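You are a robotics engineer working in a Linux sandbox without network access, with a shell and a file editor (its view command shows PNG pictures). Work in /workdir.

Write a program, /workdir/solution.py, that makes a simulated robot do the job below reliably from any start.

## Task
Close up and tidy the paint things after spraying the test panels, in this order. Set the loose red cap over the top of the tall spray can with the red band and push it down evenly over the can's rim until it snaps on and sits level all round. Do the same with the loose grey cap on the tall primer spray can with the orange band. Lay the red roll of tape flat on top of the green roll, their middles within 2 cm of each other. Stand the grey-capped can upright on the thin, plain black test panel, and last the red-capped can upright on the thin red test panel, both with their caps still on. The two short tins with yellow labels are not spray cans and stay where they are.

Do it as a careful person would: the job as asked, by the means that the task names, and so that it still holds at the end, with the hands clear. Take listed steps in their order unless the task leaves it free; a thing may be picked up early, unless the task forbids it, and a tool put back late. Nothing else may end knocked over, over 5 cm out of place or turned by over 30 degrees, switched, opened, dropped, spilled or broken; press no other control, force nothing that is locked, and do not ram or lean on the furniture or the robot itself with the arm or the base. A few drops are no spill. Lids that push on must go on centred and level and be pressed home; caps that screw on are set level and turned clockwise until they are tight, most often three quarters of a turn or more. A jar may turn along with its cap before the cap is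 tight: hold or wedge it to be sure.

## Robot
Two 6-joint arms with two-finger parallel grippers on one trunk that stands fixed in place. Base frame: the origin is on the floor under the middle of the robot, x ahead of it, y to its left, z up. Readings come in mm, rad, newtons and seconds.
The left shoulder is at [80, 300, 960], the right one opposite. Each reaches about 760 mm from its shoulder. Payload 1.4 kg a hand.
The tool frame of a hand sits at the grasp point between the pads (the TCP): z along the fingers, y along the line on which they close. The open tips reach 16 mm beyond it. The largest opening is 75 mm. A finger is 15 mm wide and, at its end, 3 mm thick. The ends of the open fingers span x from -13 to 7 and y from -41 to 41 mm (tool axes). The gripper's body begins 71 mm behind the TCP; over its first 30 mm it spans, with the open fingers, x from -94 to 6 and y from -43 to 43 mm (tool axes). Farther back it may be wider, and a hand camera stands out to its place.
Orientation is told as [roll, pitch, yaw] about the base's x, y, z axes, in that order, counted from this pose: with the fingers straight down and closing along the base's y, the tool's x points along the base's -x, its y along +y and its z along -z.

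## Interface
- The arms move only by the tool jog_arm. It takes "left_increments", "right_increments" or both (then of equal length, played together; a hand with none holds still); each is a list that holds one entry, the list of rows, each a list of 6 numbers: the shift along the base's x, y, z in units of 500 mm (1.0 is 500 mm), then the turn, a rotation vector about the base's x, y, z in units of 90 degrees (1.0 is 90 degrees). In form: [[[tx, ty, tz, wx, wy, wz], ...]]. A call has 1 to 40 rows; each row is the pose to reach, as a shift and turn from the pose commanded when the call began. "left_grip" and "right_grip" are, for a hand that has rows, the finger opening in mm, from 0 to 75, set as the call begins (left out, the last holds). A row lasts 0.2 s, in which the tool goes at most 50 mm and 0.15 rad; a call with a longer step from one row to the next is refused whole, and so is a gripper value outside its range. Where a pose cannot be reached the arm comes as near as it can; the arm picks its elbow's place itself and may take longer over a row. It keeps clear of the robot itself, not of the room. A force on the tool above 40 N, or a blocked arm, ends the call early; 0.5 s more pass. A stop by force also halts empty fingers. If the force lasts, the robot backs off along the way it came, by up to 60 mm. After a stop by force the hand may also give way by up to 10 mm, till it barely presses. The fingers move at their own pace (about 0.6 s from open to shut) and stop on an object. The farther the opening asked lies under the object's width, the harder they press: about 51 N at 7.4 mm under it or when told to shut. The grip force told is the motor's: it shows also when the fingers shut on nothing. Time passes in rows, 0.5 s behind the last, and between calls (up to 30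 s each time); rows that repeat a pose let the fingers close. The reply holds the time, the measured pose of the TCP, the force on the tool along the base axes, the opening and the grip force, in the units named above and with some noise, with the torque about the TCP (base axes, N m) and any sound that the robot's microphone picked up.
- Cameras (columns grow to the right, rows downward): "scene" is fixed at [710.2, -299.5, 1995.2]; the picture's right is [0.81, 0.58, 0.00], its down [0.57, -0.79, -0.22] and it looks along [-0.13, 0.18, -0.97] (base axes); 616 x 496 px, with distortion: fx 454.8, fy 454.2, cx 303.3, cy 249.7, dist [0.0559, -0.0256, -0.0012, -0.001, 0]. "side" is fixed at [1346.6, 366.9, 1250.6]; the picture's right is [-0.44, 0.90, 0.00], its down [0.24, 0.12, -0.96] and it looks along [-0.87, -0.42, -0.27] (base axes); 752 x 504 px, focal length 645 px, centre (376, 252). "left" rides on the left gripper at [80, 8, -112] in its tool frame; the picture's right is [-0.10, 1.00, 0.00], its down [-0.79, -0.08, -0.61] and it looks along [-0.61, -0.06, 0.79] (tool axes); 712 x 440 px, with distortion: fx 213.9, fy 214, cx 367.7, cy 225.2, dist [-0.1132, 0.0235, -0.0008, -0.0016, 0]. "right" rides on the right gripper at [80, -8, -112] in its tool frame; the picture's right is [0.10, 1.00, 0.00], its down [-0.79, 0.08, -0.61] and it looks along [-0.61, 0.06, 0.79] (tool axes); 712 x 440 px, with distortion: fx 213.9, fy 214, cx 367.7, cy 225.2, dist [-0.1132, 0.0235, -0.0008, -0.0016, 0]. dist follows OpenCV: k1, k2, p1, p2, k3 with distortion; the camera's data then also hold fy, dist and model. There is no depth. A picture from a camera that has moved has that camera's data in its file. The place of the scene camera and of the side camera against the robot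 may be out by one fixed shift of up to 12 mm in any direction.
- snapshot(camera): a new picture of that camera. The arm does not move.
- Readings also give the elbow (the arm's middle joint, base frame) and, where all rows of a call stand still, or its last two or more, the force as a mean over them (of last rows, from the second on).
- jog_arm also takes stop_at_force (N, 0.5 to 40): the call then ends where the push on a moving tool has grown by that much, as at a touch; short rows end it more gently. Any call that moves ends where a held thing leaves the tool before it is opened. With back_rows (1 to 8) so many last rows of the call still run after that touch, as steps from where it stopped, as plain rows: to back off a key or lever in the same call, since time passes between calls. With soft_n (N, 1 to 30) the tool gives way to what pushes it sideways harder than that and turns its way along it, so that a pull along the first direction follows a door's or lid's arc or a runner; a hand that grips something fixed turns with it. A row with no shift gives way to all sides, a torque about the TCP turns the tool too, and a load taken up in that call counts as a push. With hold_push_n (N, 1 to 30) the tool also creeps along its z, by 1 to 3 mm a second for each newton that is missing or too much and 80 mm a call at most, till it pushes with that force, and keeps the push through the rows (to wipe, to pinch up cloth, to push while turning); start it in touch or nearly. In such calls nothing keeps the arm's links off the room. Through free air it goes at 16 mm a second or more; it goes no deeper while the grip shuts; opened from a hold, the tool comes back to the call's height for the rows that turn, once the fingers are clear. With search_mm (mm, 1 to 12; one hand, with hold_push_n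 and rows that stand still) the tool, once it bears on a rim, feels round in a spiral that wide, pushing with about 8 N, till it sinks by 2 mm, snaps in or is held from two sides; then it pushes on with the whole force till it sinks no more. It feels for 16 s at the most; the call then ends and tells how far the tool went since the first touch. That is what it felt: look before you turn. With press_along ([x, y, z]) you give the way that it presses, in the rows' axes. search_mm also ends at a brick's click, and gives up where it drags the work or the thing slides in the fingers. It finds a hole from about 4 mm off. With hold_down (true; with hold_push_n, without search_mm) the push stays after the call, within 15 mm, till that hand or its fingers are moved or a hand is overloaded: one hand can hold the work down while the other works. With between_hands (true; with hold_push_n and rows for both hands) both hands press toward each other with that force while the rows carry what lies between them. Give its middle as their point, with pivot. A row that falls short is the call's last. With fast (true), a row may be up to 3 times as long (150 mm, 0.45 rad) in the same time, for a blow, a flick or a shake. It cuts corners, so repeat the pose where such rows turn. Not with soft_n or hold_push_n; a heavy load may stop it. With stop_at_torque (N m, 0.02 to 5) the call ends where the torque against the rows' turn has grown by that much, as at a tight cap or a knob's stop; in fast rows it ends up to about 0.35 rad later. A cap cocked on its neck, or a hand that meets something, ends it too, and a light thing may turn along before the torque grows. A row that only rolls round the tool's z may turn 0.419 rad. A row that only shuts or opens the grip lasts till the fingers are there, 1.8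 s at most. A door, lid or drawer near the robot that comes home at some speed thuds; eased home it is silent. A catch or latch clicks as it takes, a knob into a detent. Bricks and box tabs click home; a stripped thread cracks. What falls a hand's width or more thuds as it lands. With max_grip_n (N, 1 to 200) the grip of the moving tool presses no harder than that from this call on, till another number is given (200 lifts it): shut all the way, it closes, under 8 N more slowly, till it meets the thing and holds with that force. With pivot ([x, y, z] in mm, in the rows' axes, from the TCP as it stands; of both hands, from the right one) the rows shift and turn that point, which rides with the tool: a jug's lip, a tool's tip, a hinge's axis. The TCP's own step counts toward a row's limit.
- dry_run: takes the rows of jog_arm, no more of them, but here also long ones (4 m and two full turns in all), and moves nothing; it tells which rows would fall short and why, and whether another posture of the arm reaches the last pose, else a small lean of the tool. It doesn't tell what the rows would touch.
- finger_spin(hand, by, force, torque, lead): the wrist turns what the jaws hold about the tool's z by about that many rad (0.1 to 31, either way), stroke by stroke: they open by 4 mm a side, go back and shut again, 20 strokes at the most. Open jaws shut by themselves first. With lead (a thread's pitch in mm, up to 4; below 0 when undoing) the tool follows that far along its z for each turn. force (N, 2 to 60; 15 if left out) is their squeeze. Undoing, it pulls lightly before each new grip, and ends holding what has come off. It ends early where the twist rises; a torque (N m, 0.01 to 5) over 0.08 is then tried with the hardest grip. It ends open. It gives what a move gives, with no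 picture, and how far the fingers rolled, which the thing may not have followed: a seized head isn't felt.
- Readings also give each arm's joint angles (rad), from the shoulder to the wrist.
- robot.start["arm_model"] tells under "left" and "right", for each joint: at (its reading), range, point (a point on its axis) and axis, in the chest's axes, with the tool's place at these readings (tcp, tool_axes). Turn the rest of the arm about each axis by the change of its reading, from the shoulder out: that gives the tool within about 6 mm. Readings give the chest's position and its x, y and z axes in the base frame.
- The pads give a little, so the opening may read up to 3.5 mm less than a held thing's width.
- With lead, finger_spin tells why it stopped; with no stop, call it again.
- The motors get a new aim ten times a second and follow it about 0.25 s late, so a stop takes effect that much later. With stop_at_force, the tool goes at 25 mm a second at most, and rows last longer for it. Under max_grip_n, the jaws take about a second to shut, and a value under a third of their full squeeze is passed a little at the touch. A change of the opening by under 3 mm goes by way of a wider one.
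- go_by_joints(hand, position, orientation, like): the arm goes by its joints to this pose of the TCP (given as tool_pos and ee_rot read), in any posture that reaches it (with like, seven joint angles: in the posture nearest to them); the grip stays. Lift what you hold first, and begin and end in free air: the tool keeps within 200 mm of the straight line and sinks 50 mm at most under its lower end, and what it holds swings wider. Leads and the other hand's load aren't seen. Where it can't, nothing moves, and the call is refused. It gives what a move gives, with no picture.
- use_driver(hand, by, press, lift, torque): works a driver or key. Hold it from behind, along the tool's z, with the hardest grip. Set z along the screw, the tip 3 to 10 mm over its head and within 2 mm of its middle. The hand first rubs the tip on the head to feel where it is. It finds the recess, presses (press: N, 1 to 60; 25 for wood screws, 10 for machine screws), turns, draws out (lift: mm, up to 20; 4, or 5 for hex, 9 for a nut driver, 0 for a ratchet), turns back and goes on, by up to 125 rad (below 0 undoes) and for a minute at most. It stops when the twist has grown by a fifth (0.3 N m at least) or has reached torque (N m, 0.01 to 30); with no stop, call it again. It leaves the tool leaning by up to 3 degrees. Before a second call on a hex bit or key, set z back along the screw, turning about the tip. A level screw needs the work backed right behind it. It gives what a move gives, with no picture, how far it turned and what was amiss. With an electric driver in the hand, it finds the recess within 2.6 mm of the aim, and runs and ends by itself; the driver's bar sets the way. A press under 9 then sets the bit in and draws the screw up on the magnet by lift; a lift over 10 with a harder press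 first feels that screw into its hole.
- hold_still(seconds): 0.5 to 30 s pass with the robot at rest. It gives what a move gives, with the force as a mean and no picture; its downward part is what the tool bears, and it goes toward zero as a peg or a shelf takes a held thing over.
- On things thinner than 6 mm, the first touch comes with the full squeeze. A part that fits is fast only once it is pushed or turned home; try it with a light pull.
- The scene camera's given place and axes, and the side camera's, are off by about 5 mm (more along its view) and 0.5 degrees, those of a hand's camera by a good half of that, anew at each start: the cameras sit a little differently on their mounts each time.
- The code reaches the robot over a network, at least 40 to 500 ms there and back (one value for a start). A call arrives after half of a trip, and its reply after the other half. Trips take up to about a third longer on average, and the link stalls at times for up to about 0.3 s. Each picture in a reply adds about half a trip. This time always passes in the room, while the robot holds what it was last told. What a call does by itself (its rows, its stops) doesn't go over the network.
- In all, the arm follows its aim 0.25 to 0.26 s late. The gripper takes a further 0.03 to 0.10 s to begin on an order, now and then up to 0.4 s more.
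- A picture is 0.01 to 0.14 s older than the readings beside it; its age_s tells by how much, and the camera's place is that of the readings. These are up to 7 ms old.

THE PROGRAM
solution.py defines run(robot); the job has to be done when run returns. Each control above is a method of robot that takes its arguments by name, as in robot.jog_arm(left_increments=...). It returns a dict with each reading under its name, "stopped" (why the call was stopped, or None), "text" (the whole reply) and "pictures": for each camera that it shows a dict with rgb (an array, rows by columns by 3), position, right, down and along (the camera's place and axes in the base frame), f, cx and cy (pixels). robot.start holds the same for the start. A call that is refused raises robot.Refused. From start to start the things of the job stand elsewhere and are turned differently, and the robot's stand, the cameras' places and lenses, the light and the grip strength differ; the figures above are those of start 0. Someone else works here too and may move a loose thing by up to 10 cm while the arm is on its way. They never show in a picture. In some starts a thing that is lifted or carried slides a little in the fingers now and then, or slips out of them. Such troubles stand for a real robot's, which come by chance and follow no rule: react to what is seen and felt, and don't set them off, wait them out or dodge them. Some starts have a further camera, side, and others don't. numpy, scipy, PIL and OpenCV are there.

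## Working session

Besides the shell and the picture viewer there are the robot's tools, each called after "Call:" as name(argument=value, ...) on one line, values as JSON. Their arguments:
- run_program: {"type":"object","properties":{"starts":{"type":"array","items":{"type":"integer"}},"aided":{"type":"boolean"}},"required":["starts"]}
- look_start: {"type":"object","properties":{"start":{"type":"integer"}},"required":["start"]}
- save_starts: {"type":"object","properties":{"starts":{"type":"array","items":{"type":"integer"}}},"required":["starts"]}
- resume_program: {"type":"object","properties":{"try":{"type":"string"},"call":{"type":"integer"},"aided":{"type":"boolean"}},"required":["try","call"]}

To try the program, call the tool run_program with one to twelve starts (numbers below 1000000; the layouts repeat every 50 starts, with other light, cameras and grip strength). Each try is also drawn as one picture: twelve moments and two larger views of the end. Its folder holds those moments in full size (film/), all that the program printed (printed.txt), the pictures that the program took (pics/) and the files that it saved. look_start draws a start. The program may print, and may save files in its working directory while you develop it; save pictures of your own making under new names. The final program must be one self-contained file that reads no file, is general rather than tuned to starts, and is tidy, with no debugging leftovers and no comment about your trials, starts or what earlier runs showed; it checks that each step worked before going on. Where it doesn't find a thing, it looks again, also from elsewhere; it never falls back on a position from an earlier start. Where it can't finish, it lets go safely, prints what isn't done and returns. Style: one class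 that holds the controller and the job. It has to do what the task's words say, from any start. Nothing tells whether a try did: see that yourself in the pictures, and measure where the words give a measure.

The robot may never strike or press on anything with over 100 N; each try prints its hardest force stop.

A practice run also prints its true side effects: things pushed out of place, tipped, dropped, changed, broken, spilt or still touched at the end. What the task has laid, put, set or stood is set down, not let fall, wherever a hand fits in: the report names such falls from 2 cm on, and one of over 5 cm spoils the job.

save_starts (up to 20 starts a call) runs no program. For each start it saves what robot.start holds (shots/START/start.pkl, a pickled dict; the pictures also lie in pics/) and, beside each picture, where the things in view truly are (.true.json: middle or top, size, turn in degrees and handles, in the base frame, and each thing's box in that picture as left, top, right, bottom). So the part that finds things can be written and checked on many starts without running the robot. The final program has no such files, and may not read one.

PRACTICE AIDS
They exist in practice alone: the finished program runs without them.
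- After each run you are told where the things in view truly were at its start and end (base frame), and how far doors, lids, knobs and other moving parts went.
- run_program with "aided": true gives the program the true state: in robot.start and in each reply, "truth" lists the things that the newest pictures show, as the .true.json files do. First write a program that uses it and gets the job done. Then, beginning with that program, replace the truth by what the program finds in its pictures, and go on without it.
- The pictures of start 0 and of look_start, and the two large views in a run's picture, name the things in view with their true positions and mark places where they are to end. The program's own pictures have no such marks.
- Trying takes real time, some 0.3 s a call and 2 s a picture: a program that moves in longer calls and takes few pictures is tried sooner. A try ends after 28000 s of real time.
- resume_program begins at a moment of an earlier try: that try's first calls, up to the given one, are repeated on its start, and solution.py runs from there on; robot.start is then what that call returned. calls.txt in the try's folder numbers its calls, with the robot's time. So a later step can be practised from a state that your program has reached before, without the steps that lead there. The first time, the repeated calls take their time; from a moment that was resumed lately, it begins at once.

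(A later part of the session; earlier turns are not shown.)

View /workdir/view/a.png

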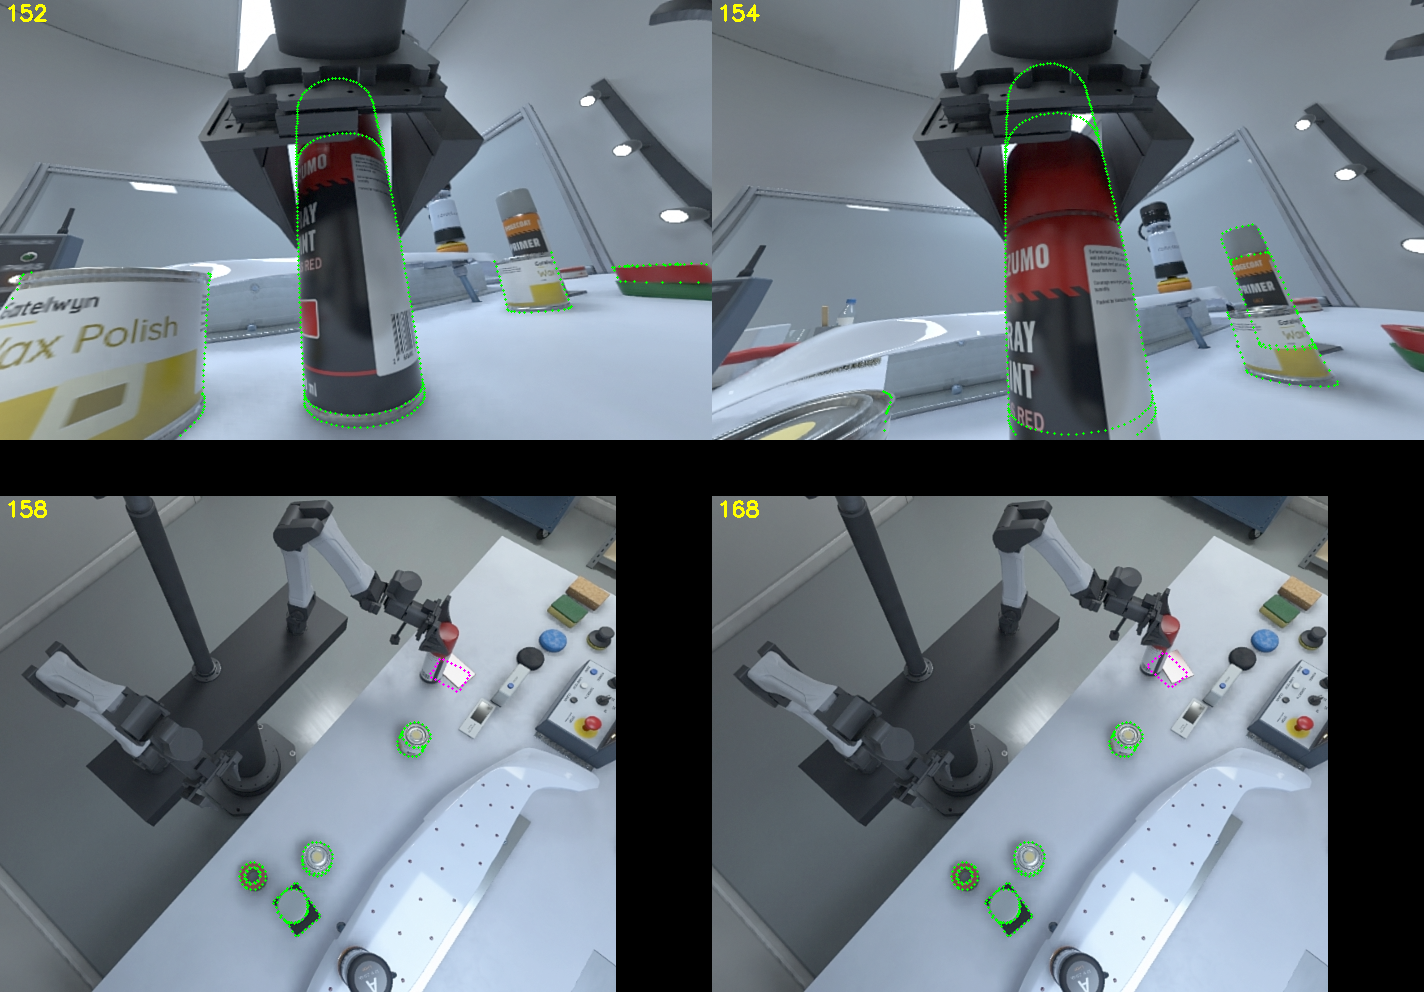

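```bash
cd /workdir && cat src/a_core.py
```

```text
"""Cap two spray cans, stack two rolls of tape and stand the cans on their test panels.

Things are found by fitting their outlines to the pictures. One Kalman filter holds their
places together with the errors of the arms and cameras, and every grasp and set-down is
steered by the hand's own camera. Lengths are in mm, angles in rad, poses 4 x 4 matrices.
"""
from itertools import product
from types import SimpleNamespace

import cv2
import numpy as np
from numpy.linalg import inv, norm
from scipy.sparse.csgraph import dijkstra
from scipy.spatial import ConvexHull
from scipy.spatial.transform import Rotation

DEG = np.pi / 180
TABLE = 850.0
HANDS = ("left", "right")

# Outlines of the round things from the foot up: radius, height, whether the ring there shows
# as a line, and the colour of the wall that follows ("own" is the thing's colour).
CAP = [(0, 0, 0, ""), (32.3, 0, 1, "own"), (32, 22, 0, "own"), (31.6, 47, 0, ""),
       (31, 49.7, 0, ""), (29.8, 50.8, 0, ""), (27.3, 51.2, 0, "own"), (0, 51.2, 0, "")]
TIN = [(0, 0, 0, ""), (36.9, 0.3, 0, ""), (36.9, 3, 0, ""), (35.9, 5, 0, "yellow"),
       (35.9, 31, 0, ""), (35.9, 67, 0, ""), (36.7, 68.5, 0, ""), (36.7, 71, 0, ""), (35, 72, 0, "")]
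BODY = [(0, 0, 0, ""), (32.2, 0.3, 0, ""), (32, 4.7, 1, ""), (32, 135, 0, "band"), (32, 141, 0, "band")]
DOME = [(31.2, 145.7, 1, ""), (31, 147.7, 0, ""), (27, 155, 0, ""), (22.5, 160.5, 0, ""),
        (16.3, 164.5, 0, ""), (16.3, 167, 0, ""), (7.7, 167, 0, ""), (7.7, 177.5, 0, ""),
        (0, 177.5, 0, "")]
TAPE = [(0, 0, 0, ""), (31, 0.2, 1, "own"), (31, 19.5, 0, "own"), (20.4, 19.5, 1, ""),
        (17.3, 19.5, 1, ""), (0, 19.5, 0, "")]
PANEL = (49.8, 37.3, 5.0)
TIN_TOP, SEAT = 72.0, 147.0
CAPPED = BODY + DOME[:1] + [(r, z + SEAT, 0, colour) for r, z, _, colour in CAP[1:]]

# Edge of an open finger as the hand's camera sees it, and the finger's bulk (tool frame).
FINGER_EDGE = [(-40.7, 37.5, -35), (-6.9, 37.5, 16), (6.5, 37.5, 16), (6.5, 40.5, 16),
               (8.5, 43.6, -12.5), (8, 48.3, -22.4)]
FINGER_ROOT = [(7, 59, -45), (7, 64, -68), (7, 37.5, -68), (-62, 37.5, -68), (-62, 60, -68)]
PALM = list(product((-94, 7), (-64, 64), (-58, -190)))
# Balls (x, y, z, radius) that fill the fingers, and the rest of the hand with its camera.
FINGER_BALLS = [(0, 36, 8, 8), (-6, 34, -14, 13), (-16, 38, -38, 22)]
BODY_BALLS = [(-20, 35, -80, 28), (-65, 35, -80, 28), (-44, 0, -125, 36), (-44, 0, -165, 40),
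              (35, 0, -118, 14), (80, 6, -116, 19)]
JOINTS = [0, 1, 3, 4, 5, 6]
STIFFNESS = np.array([80, 80, 80, 10, 10, 10]) * 1000.0  # N mm per rad
FRICTION = np.array([2.5, 8.5, 6.5, 7, 3.5, 4]) / 1000  # rad by which a joint trails its aim
PLAY = np.array([0.7, 1.0, 1.0, 4.0, 1.5, 1.5]) * DEG  # how far a joint may lie from its reading
HUES = {"red": (-2, 13), "orange": (25, 11), "yellow": (50, 14), "green": (125, 40)}


# ---------------------------------------------------------------- poses

def rotation(vector):
    return cv2.Rodrigues(np.asarray(vector, float))[0]


def pose(turn=np.eye(3), place=(0, 0, 0)):
    result = np.eye(4)
    result[:3, :3], result[:3, 3] = turn, place
    return result


def carry(frame, points):
    return np.asarray(points) @ frame[:3, :3].T + frame[:3, 3]


def shifted(frame, step):
    """The pose after a shift and a turn about its own origin, both in the outer axes."""
    return pose(rotation(step[3:]) @ frame[:3, :3], frame[:3, 3] + step[:3])


def offset(frame, origin):
    """The step that takes origin to frame."""
    turn = Rotation.from_matrix(frame[:3, :3] @ origin[:3, :3].T).as_rotvec()
    return np.r_[frame[:3, 3] - origin[:3, 3], turn]


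def square(matrix):
    return Rotation.from_matrix(matrix).as_matrix()


def spread(frame, shifts, turns, lever=(0, 0, 0)):
    """Covariance of a step, lever away from frame, from deviations along and about its axes."""
    root = np.kron(np.eye(2), frame[:3, :3]) * np.r_[shifts, np.multiply(turns, DEG)]
    root[:3] += np.cross(root[3:].T, lever).T
    return root @ root.T


def facing(heading, pitch):
    """Axes of a tool that points along heading, pitch below the level, with its jaws level."""
    return rotation([0, 0, heading]) @ rotation([0, np.pi / 2 + pitch, 0])


def grip_at(height, pitch, lead=0.0):
    """Pose in the tool's frame of an upright thing gripped at that height, lead ahead of the TCP."""
    return inv(pose(facing(0, pitch), (-lead, 0, height)))


def cap_grip(pitch):
    return grip_at(28, pitch)


def can_grip(pitch):
    return grip_at(94, pitch, 3)


def tape_grip(pitch):
    """The fingers' lowest corners meet the roll's sides, just clear of the table."""
    sin, cos = np.sin(pitch), np.cos(pitch)
    return grip_at(3 + 16 * sin + 7 * cos, pitch, 16 * cos - 7 * sin - 1)


def heading_of(tool):
    return np.arctan2(-tool[0, 1], tool[1, 1])


def tool_for(grip, place, heading):
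    """Pose of the tool at which a thing that sits at grip in the hand stands upright at place."""
    tool = inv(grip)
    return pose(rotation([0, 0, heading - heading_of(tool)]), place) @ tool


def backed(tool, back, up):
    """The pose drawn back along its heading, and raised."""
    ahead = np.cross(tool[:3, 1], [0, 0, 1])
    return pose(tool[:3, :3], tool[:3, 3] - back * ahead / norm(ahead) + [0, 0, up])


def in_steps(stations, stride):
    """Poses along straight lines through the stations, easing in and out of each line."""
    poses = []
    for start, end in zip(stations, stations[1:]):
        step = offset(end, start)
        count = 3 + int(1.5 * max(norm(step[:3]), 300 * norm(step[3:])) / stride)
        share = np.arange(1, count + 1) / count
        poses += [shifted(start, step * s) for s in share ** 2 * (3 - 2 * share)]
    return poses


# How each kind of thing is handled: the grip, its pitches by preference (degrees), the weight (N),
# and the stations (back, up) at which the hand looks on its way to the grasp and to the set-down.
CAP_STYLE = SimpleNamespace(grip=cap_grip, pitches=(25, 20, 15, 11, 7, 3, 36, 42, 50), weight=0.0,
                            grasp=[(100, 60), (60, 35), (28, 12)], drop=[(45, 55), (0, 48), (0, 22)])
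TAPE_STYLE = SimpleNamespace(grip=tape_grip, pitches=(65, 57, 50, 43, 36, 30), weight=0.0,
                             grasp=[(35, 100), (15, 55), (4, 24)], drop=[(20, 55), (0, 35), (0, 18)])
CAN_STYLE = SimpleNamespace(grip=can_grip, pitches=(18, 14, 10, 6, 2), weight=3.6,
                            grasp=[(165, 40), (80, 15), (35, 0)], drop=[(70, 40), (0, 35), (0, 20)])
# Places (x, y, z) and headings and pitches (degrees) from which the left hand views the table;
# the right hand mirrors them. The first is where the arms wait.
LOOKOUTS = [((350, 260, 1090), -8, 42), ((400, 130, 1150), 0, 60), ((400, 450, 1120), -35, 55)]


# ---------------------------------------------------------------- arms

def make_arm(model, chest):
    points = carry(chest, model["point"])[JOINTS]
    axes = np.array(model["axis"])[JOINTS] @ chest[:3, :3].T
    limits, zero = np.array(model["range"], float)[JOINTS], np.array(model["at"])[JOINTS]
    upper, lower = (link / norm(link) for link in np.diff(points[1:4], axis=0))
    limits[2, 0] = max(limits[2, 0], zero[2] - np.arccos(upper @ lower) + 0.1)
    return SimpleNamespace(points=points, axes=axes / norm(axes, axis=1, keepdims=True),
                           limits=limits, zero=zero,
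                           tool=chest @ pose(square(np.array(model["tool_axes"]).T), model["tcp"]))


def chain(arm, joints):
    """Pose of the tool, and the points and directions of the joints' axes."""
    turn, shift, points, axes = np.eye(3), np.zeros(3), [], []
    for point, axis, angle in zip(arm.points, arm.axes, joints - arm.zero):
        points.append(turn @ point + shift)
        axes.append(turn @ axis)
        turn = turn @ rotation(axis * angle)
        shift = points[-1] - turn @ point
    return pose(turn, shift) @ arm.tool, np.array(points), np.array(axes)


def forward(arm, joints):
    return chain(arm, joints)[0]


def solve(arm, goal, joints, margin=0.0):
    """Joint angles for a pose of the tool, and by how many mm they miss it."""
    for _ in range(25):
        tool, points, axes = chain(arm, joints)
        miss = offset(goal, tool) * [1, 1, 1, 200, 200, 200]
        if norm(miss) < 0.03:
            break
        slope = np.c_[np.cross(axes, tool[:3, 3] - points), 200 * axes]
        step = slope @ np.linalg.solve(slope.T @ slope + 20 * np.eye(6), miss)
        joints = (joints + step * min(1, 0.4 / abs(step).max())).clip(
            arm.limits[:, 0] + margin, arm.limits[:, 1] - margin)
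    return joints, norm(miss)


def lean(arm, joints, lift):
    """How far the soft joints must be aimed beyond their angles to lift with that force."""
    tool, points, axes = chain(arm, joints)
    return lift * np.cross(axes, tool[:3, 3] - points)[:, 2] / STIFFNESS


# ---------------------------------------------------------------- shapes

def round_shape(profile, **colours):
    """A solid of revolution, with samples of its coloured walls and its convex hull."""
    radius, height, lines = (np.array([row[k] for row in profile], float) for k in range(3))
    angles = np.linspace(0, 2 * np.pi, 16, endpoint=False)
    ring = np.c_[np.cos(angles), np.sin(angles), np.zeros(16)]
    paint = []
    for (r0, z0, _, colour), (r1, z1, _, _) in zip(profile, profile[1:]):
        if colour:
            normal = ring * (z1 - z0) + [0, 0, r0 - r1]
            paint.append((colours.get(colour, colour),
                          ring * (r0 + r1) / 2 + [0, 0, (z0 + z1) / 2], normal))
    corners = np.vstack([ring * r + [0, 0, z] for r, z in zip(radius, height)])
    return SimpleNamespace(outline=lambda eye, gap: round_outline(radius, height, lines, eye, gap),
                           paint=paint, hull=hull(corners), radius=radius.max(),
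                           height=height.max(), round=True)


def round_outline(radius, height, lines, eye, gap):
    """Points and tangents of the silhouette and the marked rings, as seen from eye."""
    far, bearing = np.hypot(eye[0], eye[1]), np.arctan2(eye[1], eye[0])
    dr, dz = np.diff(radius), np.diff(height)
    length = np.hypot(dr, dz)
    reach, limit = dz * far, dz * radius[:-1] + dr * (eye[2] - height[:-1])
    parts = []
    for k in np.flatnonzero(abs(reach) > abs(limit)):
        count = int(length[k] / gap + 0.6)
        along = (np.arange(count) + 0.5) / max(count, 1)
        for side in (1, -1):
            angle = bearing + side * np.arccos(limit[k] / reach[k])
            out = np.array([np.cos(angle), np.sin(angle), 0])
            run = out * dr[k] + [0, 0, dz[k]]
            points = out * radius[k] + [0, 0, height[k]] + along[:, None] * run
            parts.append(np.c_[points, np.tile(run / length[k], (count, 1))])
    for k in range(1, len(length)):
        angle = np.linspace(0, 2 * np.pi, int(2 * np.pi * radius[k] / gap), endpoint=False)
        below, above = (reach[j] * np.cos(angle) > limit[j] for j in (k - 1, k))
        angle = bearing + angle[below | above if lines[k] else below ^ above]
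        cos, sin = np.cos(angle), np.sin(angle)
        parts.append(np.c_[radius[k] * cos, radius[k] * sin, height[k] + 0 * cos, -sin, cos, 0 * cos])
    edge = np.vstack(parts)
    rays = eye - edge[:, :3]
    rays /= norm(rays, axis=1, keepdims=True)
    probes = edge[:, None, :3] + rays[:, None] * np.geomspace(1.5, 55, 10)[:, None]
    order = np.argsort(height, kind="stable")
    wall = np.interp(probes[..., 2], height[order], radius[order], left=0, right=0)
    return edge[~(norm(probes[..., :2], axis=2) < wall - 0.4).any(1)]


def line_outline(corners, gap):
    parts = []
    for start, end in zip(corners, corners[1:]):
        run = np.subtract(end, start)
        count = max(1, int(norm(run) / gap))
        along = (np.arange(count)[:, None] + 0.5) / count
        parts.append(np.c_[start + along * run, np.tile(run / norm(run), (count, 1))])
    return np.vstack(parts)


def panel_shape(colour):
    top = np.array([(1, 1, 1), (-1, 1, 1), (-1, -1, 1), (1, -1, 1), (1, 1, 1)]) * PANEL

    def outline(eye, gap):
        edge = line_outline(top, gap)
        outward = np.cross(edge[:, 3:], [0, 0, 1])
        edge[((eye - edge[:, :3]) * outward).sum(1) > 0, 2] = 0
        return edge

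    face = np.array(list(product(np.linspace(-0.8, 0.8, 5), (-0.7, 0, 0.7), [1]))) * PANEL
    return SimpleNamespace(outline=outline, paint=[(colour, face, 0 * face + [0, 0, 30])],
                           hull=hull(np.vstack([top, top * [1, 1, 0]])),
                           radius=PANEL[0], height=PANEL[2], round=False)


def finger_shape():
    def outline(_, gap):
        return np.vstack([line_outline(np.array(FINGER_EDGE) * [1, side, 1], gap)
                          for side in (1, -1)])

    return SimpleNamespace(outline=outline, paint=[], height=0.0)


def hull(points):
    """Planes of the convex hull; a point lies inside where all give it a negative value."""
    return np.unique(ConvexHull(points).equations.round(4), axis=0)


def link_hulls(points, tool):
    """Generous solids round an arm's links and its hand, each with the pose of its planes."""
    cube = np.array(list(product((-45, 45), repeat=3)))
    links = [np.vstack([start + cube, end + cube]) for start, end in zip(points[1:4], points[2:5])]
    fingers = list(product((-62, 10), (-55, 55), (-60, 16)))
    camera = list(product((0, 105), (-30, 30), (-90, -140)))
    return [(np.eye(4), hull(link)) for link in links] + [(tool, hull(part)) for part in (PALM, fingers, camera)]


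def behind(points, eye, planes):
    """Which of the points the convex solid, with a thin margin, hides from eye."""
    outside = points @ planes[:, :3].T + planes[:, 3] - 1.5
    slope = (points - eye) @ planes[:, :3].T + 1e-9
    cross = outside / slope
    enter = np.where(slope > 0, cross, 0).max(1).clip(0)
    return enter < np.where(slope < 0, cross, 1).min(1).clip(None, 1)


# ---------------------------------------------------------------- pictures

def project(view, points):
    """Pixels of points that are given in the camera's frame."""
    depth = np.maximum(points[..., 2], 1.0)
    x, y = ((points[..., k] / depth).clip(-3, 3) for k in (0, 1))
    k1, k2, p1, p2, k3 = view.lens
    r2 = x * x + y * y
    gain = 1 + r2 * (k1 + r2 * (k2 + r2 * k3))
    u = x * gain + 2 * p1 * x * y + p2 * (r2 + 2 * x * x)
    v = y * gain + 2 * p2 * x * y + p1 * (r2 + 2 * y * y)
    return np.stack([u, v], -1) * view.focal + view.centre


def sample(image, pixels):
    grid = pixels.reshape(len(pixels), -1, 2).astype(np.float32)
    values = cv2.remap(image, grid, None, cv2.INTER_LINEAR)
    return values.reshape(pixels.shape[:-1] + image.shape[2:])


def make_view(picture):
    axes = square(np.array([picture[key] for key in ("right", "down", "along")]).T)
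    return SimpleNamespace(
        image=cv2.GaussianBlur(np.asarray(picture["rgb"], np.float32) / 255, (0, 0), 0.6),
        given=pose(axes, picture["position"]), lens=np.float32(picture.get("dist", [0] * 5)),
        focal=np.float32([picture["f"], picture.get("fy", picture["f"])]),
        centre=np.float32([picture["cx"], picture["cy"]]), fields={})


def table_samples(view, ahead):
    """Colours of the table's plane along a line from right to left at each distance ahead."""
    spots = np.array([[(x, y, TABLE) for y in range(-500, 500, 10)] for x in ahead])
    return sample(view.image, project(view, carry(inv(view.given), spots)))


def table_white(view):
    """Colour of the bare table, which most of the work area shows."""
    values = table_samples(view, range(460, 700, 10)).reshape(-1, 3)
    values = values[values.min(1) > 0]
    return np.median(values[values.sum(1) >= np.median(values.sum(1))], axis=0)


def table_front(view):
    """How far ahead the light table begins."""
    ahead = np.arange(250, 600, 5)
    light = table_samples(view, ahead).sum(2)
    return ahead[2 + np.median(light[4:] - light[:-4], axis=1).argmax()]


def develop(view, white):
    """Add the colour maps and the thinned, oriented edges to a view."""
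    view.image = image = (view.image / white).astype(np.float32)
    hue, saturation, value = cv2.split(cv2.cvtColor(image, cv2.COLOR_RGB2HSV))
    vivid = ((saturation - 0.2) / 0.2).clip(0, 1) * (value / 0.1 - 0.5).clip(0, 1)
    view.colours = {name: vivid * ((width - abs((hue - middle + 180) % 360 - 180)) / 5 + 0.5).clip(0, 1)
                    for name, (middle, width) in HUES.items()}
    view.colours["grey"] = (1 - vivid) * (np.minimum(value - 0.2, 0.95 - value) / 0.1).clip(0, 1)
    view.colours["black"] = (1 - vivid) * ((0.6 - value) / 0.25).clip(0, 1)
    dx, dy = (cv2.Sobel(image, cv2.CV_32F, *order) / 8 for order in ((1, 0), (0, 1)))
    double = np.dstack([(dx * dx - dy * dy).sum(2), (2 * dx * dy).sum(2)])
    power = norm(double, axis=2, keepdims=True)
    ridge = cv2.Canny((dx * 4000).astype(np.int16), (dy * 4000).astype(np.int16), 25, 25,
                      L2gradient=True)
    view.edges = double / (power + 0.02 ** 2) * (ridge[..., None] > 0)


def edge_field(view, blur):
    if blur not in view.fields:
        view.fields[blur] = cv2.GaussianBlur(view.edges, (0, 0), blur) * np.float32(2.5 * blur)
    return view.fields[blur]


def in_sight(view, points, blockers):
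    pixels = project(view, points)
    size = np.array(view.image.shape[1::-1])
    seen = ((pixels > 3) & (pixels < size - 4)).all(1)
    seen &= norm(points[:, :2], axis=1) < 1.9 * points[:, 2]
    for frame, planes in blockers:
        back = inv(frame)
        seen &= ~behind(carry(back, points), back[:3, 3], planes)
    return seen


def render(view, shape, frame, blockers, spacing):
    """What the camera should see of a shape: its outline, and spots of its colours."""
    eye = inv(frame)[:3, 3]
    gap = max(1.2, spacing * norm(eye - [0, 0, shape.height / 2]) / view.focal[0])
    edge = shape.outline(eye, gap)
    points = carry(frame, edge[:, :3])
    seen = in_sight(view, points, blockers)
    if seen.sum() < 12:
        return None
    points, tangents = points[seen], edge[seen, 3:] @ frame[:3, :3].T
    pixels = project(view, points)
    run = project(view, points + 0.2 * tangents) - pixels
    normals = run[:, ::-1] * [-1, 1] / (norm(run, axis=1, keepdims=True) + 1e-9)
    slope = np.stack([((project(view, points + 0.1 * axis) - pixels) * normals).sum(1) / 0.1
                      for axis in np.eye(3)], 1)
    spots = []
    for colour, places, normal in shape.paint:  # a normal is as long as its patch is wide
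        rays = eye - places
        breadth = (rays * normal).sum(1) * view.focal[0] / (rays * rays).sum(1)
        upright = (rays * normal).sum(1) / norm(rays, axis=1) / norm(normal, axis=1)
        weight = np.minimum((breadth - 1) / 2, upright - 0.15)
        places = carry(frame, places)
        keep = (weight > 0) & in_sight(view, places, blockers)
        if keep.any():
            spots.append((colour, places[keep], weight[keep]))
    return SimpleNamespace(points=points, pixels=pixels, normals=normals, spots=spots,
                           jacobian=np.c_[slope, np.cross(points - frame[:3, 3], slope)],
                           share=seen.mean(), origin=frame[:3, 3])


def rate(view, model, steps, blur):
    """Agreement of edges and of colours with the model, for each small step of its pose."""
    turns = Rotation.from_rotvec(steps[:, 3:]).as_matrix().transpose(0, 2, 1).astype(np.float32)
    places = (steps[:, None, :3] + model.origin).astype(np.float32)

    def pixels(points):
        return project(view, (points - model.origin).astype(np.float32) @ turns + places)

    nx, ny = model.normals.T
    field = sample(edge_field(view, blur), pixels(model.points))
    edges = (field[..., 0] * (nx * nx - ny * ny) + field[..., 1] * 2 * nx * ny).clip(-0.5, 1)
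    colour, total = np.zeros(len(steps)), 0.0
    for name, points, weight in model.spots:
        colour += sample(view.colours[name], pixels(points)) @ weight
        total += weight.sum()
    return edges.mean(1), (colour + 0.25) / (total + 0.5)


def scan(view, model, covariance, pitch, extent=3.0, budget=4000):
    """Best step on a grid that covers the covariance; gives the grid cell's covariance too."""
    root = np.linalg.cholesky(covariance)
    motion = model.jacobian @ root
    sizes, axes = np.linalg.eigh(motion.T @ motion / len(motion))
    sizes = np.sqrt(sizes.clip(1e-9))
    while np.prod(2 * np.round(extent * sizes / pitch) + 1) > 2 * budget:
        pitch *= 1.1
    ticks = [np.arange(-n, n + 1) * pitch / size
             for size, n in zip(sizes, np.round(extent * sizes / pitch))]
    grid = np.stack(np.meshgrid(*ticks), -1).reshape(-1, 6)
    grid = grid[norm(grid, axis=1) <= 1.25 * extent]
    steps = grid @ (root @ axes).T
    edges, colour = rate(view, model, steps, max(1.0, round(1.4 * pitch) / 2))
    scores = edges + 0.45 * colour - 0.01 * (grid * grid).sum(1) * (extent > 2)
    cell = root @ axes * np.minimum(1, 0.5 * pitch / sizes)
    return scores.max(), steps[scores.argmax()], cell @ cell.T


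def edge_gaps(view, model, reach):
    """Distance along each outline normal to the likeliest edge, and how much that edge counts."""
    ticks = np.arange(-reach - 1.5, reach + 1.6, 0.5)
    across = model.normals[:, None, None] * ticks[:, None, None]
    along = (model.normals[:, ::-1] * [1, -1])[:, None, None] * np.array([[-1.0], [0], [1]])
    strips = (sample(view.image, model.pixels[:, None, None] + across + along) ** 2.2).mean(2)
    slope, ticks = norm(strips[:, 2:] - strips[:, :-2], axis=2), ticks[2:-2]
    before, here, after = slope[:, :-2], slope[:, 1:-1], slope[:, 2:]
    light = strips[:, 2:-2].mean(2) + 0.003
    peaks = here * (here >= before) * (here > after) / (2.2 * light ** 0.55)
    best = np.arange(len(peaks)), (np.sqrt(peaks) * np.exp(-(ticks / reach) ** 2)).argmax(1)
    fine = (before - after)[best] / ((before - 2 * here + after)[best] - 1e-9) / 4
    return ticks[best[1]] + fine.clip(-0.5, 0.5), (peaks[best] / 0.05).clip(0, 1)


def locate(view, shape, guess, covariance, blockers=()):
    """Fit a shape near its guessed pose in the camera's frame; None if it is out of sight."""
    frame, cell = guess, covariance
    for spacing, pitch in ((5, 2.0), (4, 1.0), (4, 0.7)):
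        model = render(view, shape, frame, blockers, spacing)
        if model is None:
            return None
        _, step, cell = scan(view, model, cell, pitch, budget=2500)
        frame = shifted(frame, step)
    prior = np.diag([0, 0, 0, 0, 0, 0, 0.3 ** -2])  # the last unknown is a swell of the outline
    prior[:6, :6] = inv(covariance)
    for reach in (3, 2.5, 2, 2):
        model = render(view, shape, frame, blockers, 2.5)
        if model is None:
            return None
        gaps, trust = edge_gaps(view, model, reach)
        middle = project(view, carry(frame, [0, 0, shape.height / 2]))
        slope = np.c_[model.jacobian, np.sign(((model.pixels - middle) * model.normals).sum(1))]
        step, drift = np.zeros(7), np.r_[offset(frame, guess), 0]
        for _ in range(4):
            weight = trust / (1 + ((gaps - slope @ step) / (0.45 * reach)) ** 2) ** 2
            weighted = slope.T * weight * min(2.0, 80 / len(gaps))
            step = np.linalg.solve(weighted @ slope + prior, weighted @ gaps - prior @ drift)
        frame = shifted(frame, step[:6])
    edges, colour = rate(view, model, step[None, :6], 1.0)
    prior, posterior = prior[:6, :6], inv(weighted @ slope + prior)[:6, :6]
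    drift = offset(frame, guess)
    return SimpleNamespace(frame=frame, information=inv(posterior) - prior, pull=prior @ drift,
                           surprise=np.sqrt(drift @ prior @ drift), edges=edges[0],
                           colour=colour[0], share=model.share, count=len(gaps),
                           score=edges[0] + 0.25 * colour[0])


def sweep(view, shape, camera, height, places, size, blockers):
    """Search square patches of the table for an upright shape; best (score, x, y, yaw) first."""
    back, found = inv(camera), []
    yaws = [0.0] if shape.round else np.arange(0, 180, 30) * DEG
    for place, yaw in product(places, yaws):
        frame = back @ pose(rotation([0, 0, yaw]), [*place, height])
        model = render(view, shape, frame, blockers, 4)
        if model is not None and model.share > 0.4:
            patch = spread(back, (size / 3, size / 3, 0.01), (0.01, 0.01, 0.01 if shape.round else 10))
            score, step, _ = scan(view, model, patch, 1.5, extent=1.7, budget=1500)
            frame = camera @ shifted(frame, step)
            found.append(((score - 0.4) * model.share, frame[0, 3], frame[1, 3], np.arctan2(frame[1, 0], frame[0, 0])))
    return sorted(found, reverse=True)
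```

```bash
cd /workdir && cat src/b_job.py
```

```text
# ---------------------------------------------------------------- the job

class Setback(Exception):
    """A step cannot go on as planned."""


class PaintJob:
    """The controller of both arms, the map of the table, and the job's steps."""

    def __init__(self, robot):
        self.robot, self.readings = robot, dict(robot.start)
        self.things, self.whites, self.front, self.sounds = {}, {}, None, ""
        self.slots = {"left": np.arange(9), "right": np.arange(9, 18), "scene": np.arange(18, 24)}
        self.add("red cap", round_shape(CAP, own="red"), CAP_STYLE, "red can", tin="red cap's tin")
        self.add("green tape", round_shape(TAPE, own="green"))
        self.add("red tape", round_shape(TAPE, own="red"), TAPE_STYLE, "green tape")
        self.add("red panel", panel_shape("red"))
        self.add("black panel", panel_shape("black"))
        for colour, band, panel in (("red", "red", "red panel"), ("grey", "orange", "black panel")):
            self.add(colour + " can", round_shape(BODY + DOME, band=band), CAN_STYLE, panel,
                     seat=SEAT, capped=round_shape(CAPPED, band=band, own=colour))
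        self.add("grey cap", round_shape(CAP, own="grey"), CAP_STYLE, "grey can", tin="grey cap's tin")
        self.add("red cap's tin", round_shape(TIN))
        self.add("grey cap's tin", round_shape(TIN))
        # The state: joint errors and a shift for each arm, the scene camera's error, the things.
        self.state = np.zeros(24 + 3 * len(self.things))
        self.forget()
        chest = pose(square(np.array(robot.start["chest axes"]).T), robot.start["chest position"])
        self.arms = {hand: make_arm(robot.start["arm_model"][hand], chest) for hand in HANDS}
        for hand, arm in self.arms.items():
            arm.name, arm.held, arm.mount, arm.looked = hand, None, None, None
            self.read_joints(arm)
            arm.aim, arm.load, arm.drift = arm.joints, 0.0, np.zeros(6)

    def add(self, name, shape, style=None, goal=None, tin=None, seat=None, capped=None):
        """Enter a thing: goal is what it is to go on, seat the height at which it bears others."""
        self.things[name] = SimpleNamespace(
            name=name, shape=shape, style=style, goal=goal, tin=tin, seat=seat or shape.height,
            capped=capped, level=0.0, known=False, grip=None,
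            slots=np.arange(3) + 24 + 3 * len(self.things))

    def width(self, arm):
        return self.readings[arm.name + "_gripper_width"]

    def read_joints(self, arm):
        turn = Rotation.from_euler("xyz", self.readings[arm.name + "_ee_rot"]).as_matrix()
        told = pose(turn @ facing(0, np.pi / 2), self.readings[arm.name + "_tool_pos"])
        angles = np.array(self.readings[arm.name + "_joint angles"])[JOINTS]
        arm.joints = solve(arm, told, angles)[0]

    # ------------------------------------------------------------ the map

    def forget(self):
        """Begin the map anew; the last places only count as obstacles from here on."""
        doubts = np.r_[np.tile(np.r_[PLAY, 2, 2, 3], 2), 9, 9, 10, [0.6 * DEG] * 3]
        self.state[:24] = 0
        self.covariance = np.diag(np.r_[doubts, np.ones(len(self.state) - 24)] ** 2)
        for thing in self.things.values():
            thing.known = False

    def tool(self, arm, joints=None, state=None):
        """Where the tool truly is at these readings of the joints."""
        error = (self.state if state is None else state)[self.slots[arm.name]]
        joints = arm.joints if joints is None else joints
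        return pose(place=error[6:]) @ forward(arm, joints + error[:6])

    def joints_for(self, arm, goal, seed, margin):
        error = self.state[self.slots[arm.name]]
        joints, miss = solve(arm, pose(place=-error[6:]) @ goal, seed + error[:6], margin)
        return joints - error[:6], miss

    def eye(self, view, state=None):
        state = self.state if state is None else state
        if view.arm is None:
            return shifted(view.given, state[view.slots])
        return self.tool(view.arm, view.joints, state) @ view.arm.mount

    def stand(self, thing, state=None):
        x, y, yaw = (self.state if state is None else state)[thing.slots]
        return pose(rotation([0, 0, yaw]), (x, y, TABLE + thing.level))

    def place(self, thing, up=0.0):
        return self.stand(thing)[:3, 3] + [0, 0, up]

    def standing(self, *but):
        return [thing for thing in self.things.values()
                if thing.known and thing.grip is None and all(thing is not one for one in but)]

    def put_on_map(self, thing, place, level, doubt, yaw=0.0):
        slots = thing.slots
        self.state[slots] = [place[0], place[1], yaw]
        self.covariance[slots, :] = self.covariance[:, slots] = 0
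        self.covariance[slots, slots] = np.square([doubt, doubt, 1e-3 if thing.shape.round else 0.1])
        thing.level = level

    def loosen(self, slots, doubt):
        self.covariance[slots, slots] += np.square(doubt)

    def expect(self, view, thing):
        """The thing's pose in the camera's frame, how that hangs on the state, and its doubt."""
        def relative(state):
            return inv(self.eye(view, state)) @ self.stand(thing, state)

        frame, slope = relative(self.state), np.zeros((6, len(self.state)))
        for slot in (*view.slots, *thing.slots):
            nudge = 1e-3 * (np.arange(len(self.state)) == slot)
            slope[:, slot] = offset(relative(self.state + nudge), frame) / 1e-3
        return frame, slope, slope @ self.covariance @ slope.T + spread(frame, [0.4] * 3, [0.2] * 3)

    def fuse(self, view, thing, fit):
        """Iterated Kalman update with the fit of one thing."""
        before = self.state
        for _ in range(2):
            frame, slope, doubt = self.expect(view, thing)
            gain = self.covariance @ slope.T @ inv(np.eye(6) + fit.information @ doubt)
            news = offset(fit.frame, frame) + slope @ (self.state - before)
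            self.state = before + gain @ (fit.information @ news + fit.pull)
        after = self.covariance - gain @ fit.information @ slope @ self.covariance
        self.covariance = (after + after.T) / 2

    # ------------------------------------------------------------ seeing

    def picture(self, camera):
        view = make_view(self.robot.snapshot(camera=camera)["pictures"][camera])
        if camera not in self.whites:
            self.whites[camera] = table_white(view)
        if self.front is None and camera == "scene":
            self.front = table_front(view)
        develop(view, self.whites[camera])
        view.slots, view.arm, view.hand = self.slots[camera], self.arms.get(camera), []
        if view.arm:
            self.attach(view, view.arm)
        view.links = [link for arm in self.arms.values() if arm is not view.arm
                      for link in link_hulls(chain(arm, arm.joints)[1], self.tool(arm))]
        return view

    def attach(self, view, arm):
        """Tie a hand camera's view to its arm's posture and its fingers."""
        if arm.mount is None:
            arm.told = inv(view.given) @ forward(arm, arm.joints)
            fingers = locate(view, finger_shape(), arm.told, spread(arm.told, [3] * 3, [0.05] * 3))
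            arm.mount = inv(fingers.frame if fingers and fingers.edges > 0.5 else arm.told)
        view.joints = arm.joints = solve(arm, view.given @ arm.told, arm.joints)[0]
        if arm.looked is not None:
            moved = abs(arm.joints - arm.looked)
            self.loosen(view.slots[:6], PLAY * 0.3 * np.minimum(1, 0.15 + moved + moved.max()))
        arm.looked = arm.joints
        finger = np.array(FINGER_EDGE + FINGER_ROOT) + [1, self.width(arm) / 2 - 37.5, 1]
        view.hand = [(inv(arm.mount), hull(part)) for part in (finger, finger * [1, -1, 1], PALM)]

    def blockers(self, view, *but):
        """The solids that may hide things, each as its pose in the camera's frame and its hull."""
        solids = [(self.stand(thing), thing.shape.hull) for thing in self.standing(*but)
                  if thing.shape.round]
        solids += [(self.tool(arm) @ arm.held.grip, arm.held.shape.hull)
                   for arm in self.arms.values() if arm.held]
        back = inv(self.eye(view))
        return [(back @ frame, planes) for frame, planes in solids + view.links] + view.hand

    def track(self, view, thing):
        """Fit a thing where the map has it, and take a good fit into the map."""
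        frame, _, doubt = self.expect(view, thing)
        fit = locate(view, thing.shape, frame, doubt, self.blockers(view, thing))
        if fit:
            fit.good = fit.edges > 0.4 and fit.score > 0.6 and fit.surprise < 4.5
            if fit.good:
                self.fuse(view, thing, fit)
        return fit

    def fits(self, thing, views):
        return list(filter(None, (self.track(view, thing) for view in views)))

    def is_gone(self, thing, views):
        self.loosen(thing.slots[:2], 1.5)
        return sum(fit.share * (fit.edges - 0.4) for fit in self.fits(thing, views)) < -0.1

    def evidence(self, thing, views):
        """How strongly the views show this very thing at its place; below 0 they speak against it."""
        fits = self.fits(thing, views)
        if max((fit.colour for fit in fits), default=0) < 0.35:
            return -1.0
        return sum(fit.share ** 2 * max(-0.25, fit.score - 0.55 - 0.1 * max(0, fit.surprise - 4))
                   for fit in fits)

    def haunts(self, thing, thorough):
        """Where to search for a thing: what to fit with it, its level, the patches and their size."""
        tin, goal = self.things.get(thing.tin), self.things.get(thing.goal)
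        table = [patch for patch in product(range(self.front + 50, 850, 100), range(-600, 601, 100))
                 if np.hypot(patch[0] - 60, abs(patch[1]) - 300) < 800]
        if goal and goal.known:
            yield [thing], goal.level + goal.seat, [self.place(goal)[:2]], 50
        if tin:
            yield [thing, tin], tin.seat, table, 100
        if thorough or not tin:
            yield [thing], 0.0, table, 100
        if thorough and self.place(thing)[0]:
            steps = product((-100, -50, 0, 50, 100), repeat=2)
            yield [thing], 0.0, [self.place(thing)[:2] + step for step in steps], 50

    def candidates(self, thing, view, parts, level, patches, size):
        """The likeliest few places (x, y, yaw) in one view that other things leave free."""
        taken = [(self.place(other)[:2], 55) for other in self.standing(*parts)
                 if other.shape.round == thing.shape.round and other.level + other.seat > level + 3
                 and level + thing.seat > other.level + 3]
        found = []
        for _, x, y, yaw in sweep(view, thing.shape, self.eye(view), TABLE + level, patches, size,
                                  self.blockers(view, *parts)):
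            if len(found) < 4 and all(norm(spot - [x, y]) > gap for spot, gap in taken):
                taken.append((np.array([x, y]), 25))
                found.append((x, y, yaw))
        return found

    def find(self, thing, views, thorough):
        """Search for a thing, and map it where the evidence of all the views is best."""
        def saved():
            return (self.state.copy(), self.covariance.copy(),
                    [(one.level, one.known) for one in self.things.values()])

        def restore(state, covariance, marks):
            self.state, self.covariance = state.copy(), covariance.copy()
            for one, (level, known) in zip(self.things.values(), marks):
                one.level, one.known = level, known

        start = best = saved()
        most = 0.2 if thorough else 0.4
        for (parts, level, patches, size), view in product(self.haunts(thing, thorough), views):
            for x, y, yaw in self.candidates(thing, view, parts, level, patches, size):
                evidence = []
                for part, height, doubt in zip(parts, (level, 0.0), (12, 4)):
                    self.put_on_map(part, (x, y), height, doubt, yaw)
                    part.known = True
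                    evidence.append(self.evidence(part, sorted(views, key=lambda one: one is not view)))
                    x, y, _ = self.place(part)
                if evidence[0] > 0.1 and evidence[-1] > -0.2 and sum(evidence) > most:
                    most, best = sum(evidence), saved()
                restore(*start)
            if most > 0.6 and not thorough:
                break
        restore(*best)
        return most

    def review(self):
        """Check the whole map with all the cameras. Tells whether anything has changed place."""
        self.readings.update(self.robot.hold_still(seconds=1.5))
        for arm in self.arms.values():
            self.read_joints(arm)
        views = [self.picture(camera) for camera in ("scene", *HANDS)]
        before = [(thing, self.place(thing)) for thing in self.standing()]
        for thing, _ in before:
            thing.known = not self.is_gone(thing, views)
        for thorough, thing in product((False, True), self.things.values()):
            if not thing.known and thing.grip is None:
                self.find(thing, views, thorough)
        return any(not thing.known or norm(self.place(thing) - place) > 8 for thing, place in before)

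    def watch(self):
        """A setback if the scene camera shows that something has been moved."""
        views = [self.picture("scene")]
        if any(self.is_gone(thing, views) for thing in self.standing()) and self.review():
            raise Setback("something on the table has been moved")

    def look(self, arm, focus=None):
        """Update the map from the hand's camera. A setback if focus is not where it was."""
        view = self.picture(arm.name)
        if arm.held:
            self.check_grip(arm, view)
        if focus:
            self.loosen(focus.slots[:2], 1.5)
        eye, lost = self.eye(view)[:3, 3], False
        for thing in sorted(self.standing(), key=lambda thing: (
                thing is not focus) * norm(self.place(thing) - eye))[:6]:
            fit = self.track(view, thing)
            lost |= thing is focus and not (fit and fit.good)
        if lost and self.review():
            raise Setback(f"the {focus.name} is not where it was")

    def check_grip(self, arm, view):
        """Measure how the held thing sits in the fingers."""
        thing, tool = arm.held, inv(arm.mount)
        guess = tool @ thing.grip
        near, wide = (locate(view, thing.shape, guess, spread(
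            tool, (slide, 0.7, slide), (0.5, slide, 0.5), guess[:3, 3] - tool[:3, 3]), view.hand)
            for slide in (1.0, 5.0))
        fit = wide if near and wide and wide.edges > max(0.5, near.edges + 0.08) else near
        if fit and fit.edges > 0.4:
            thing.grip = arm.mount @ fit.frame
        return fit
```

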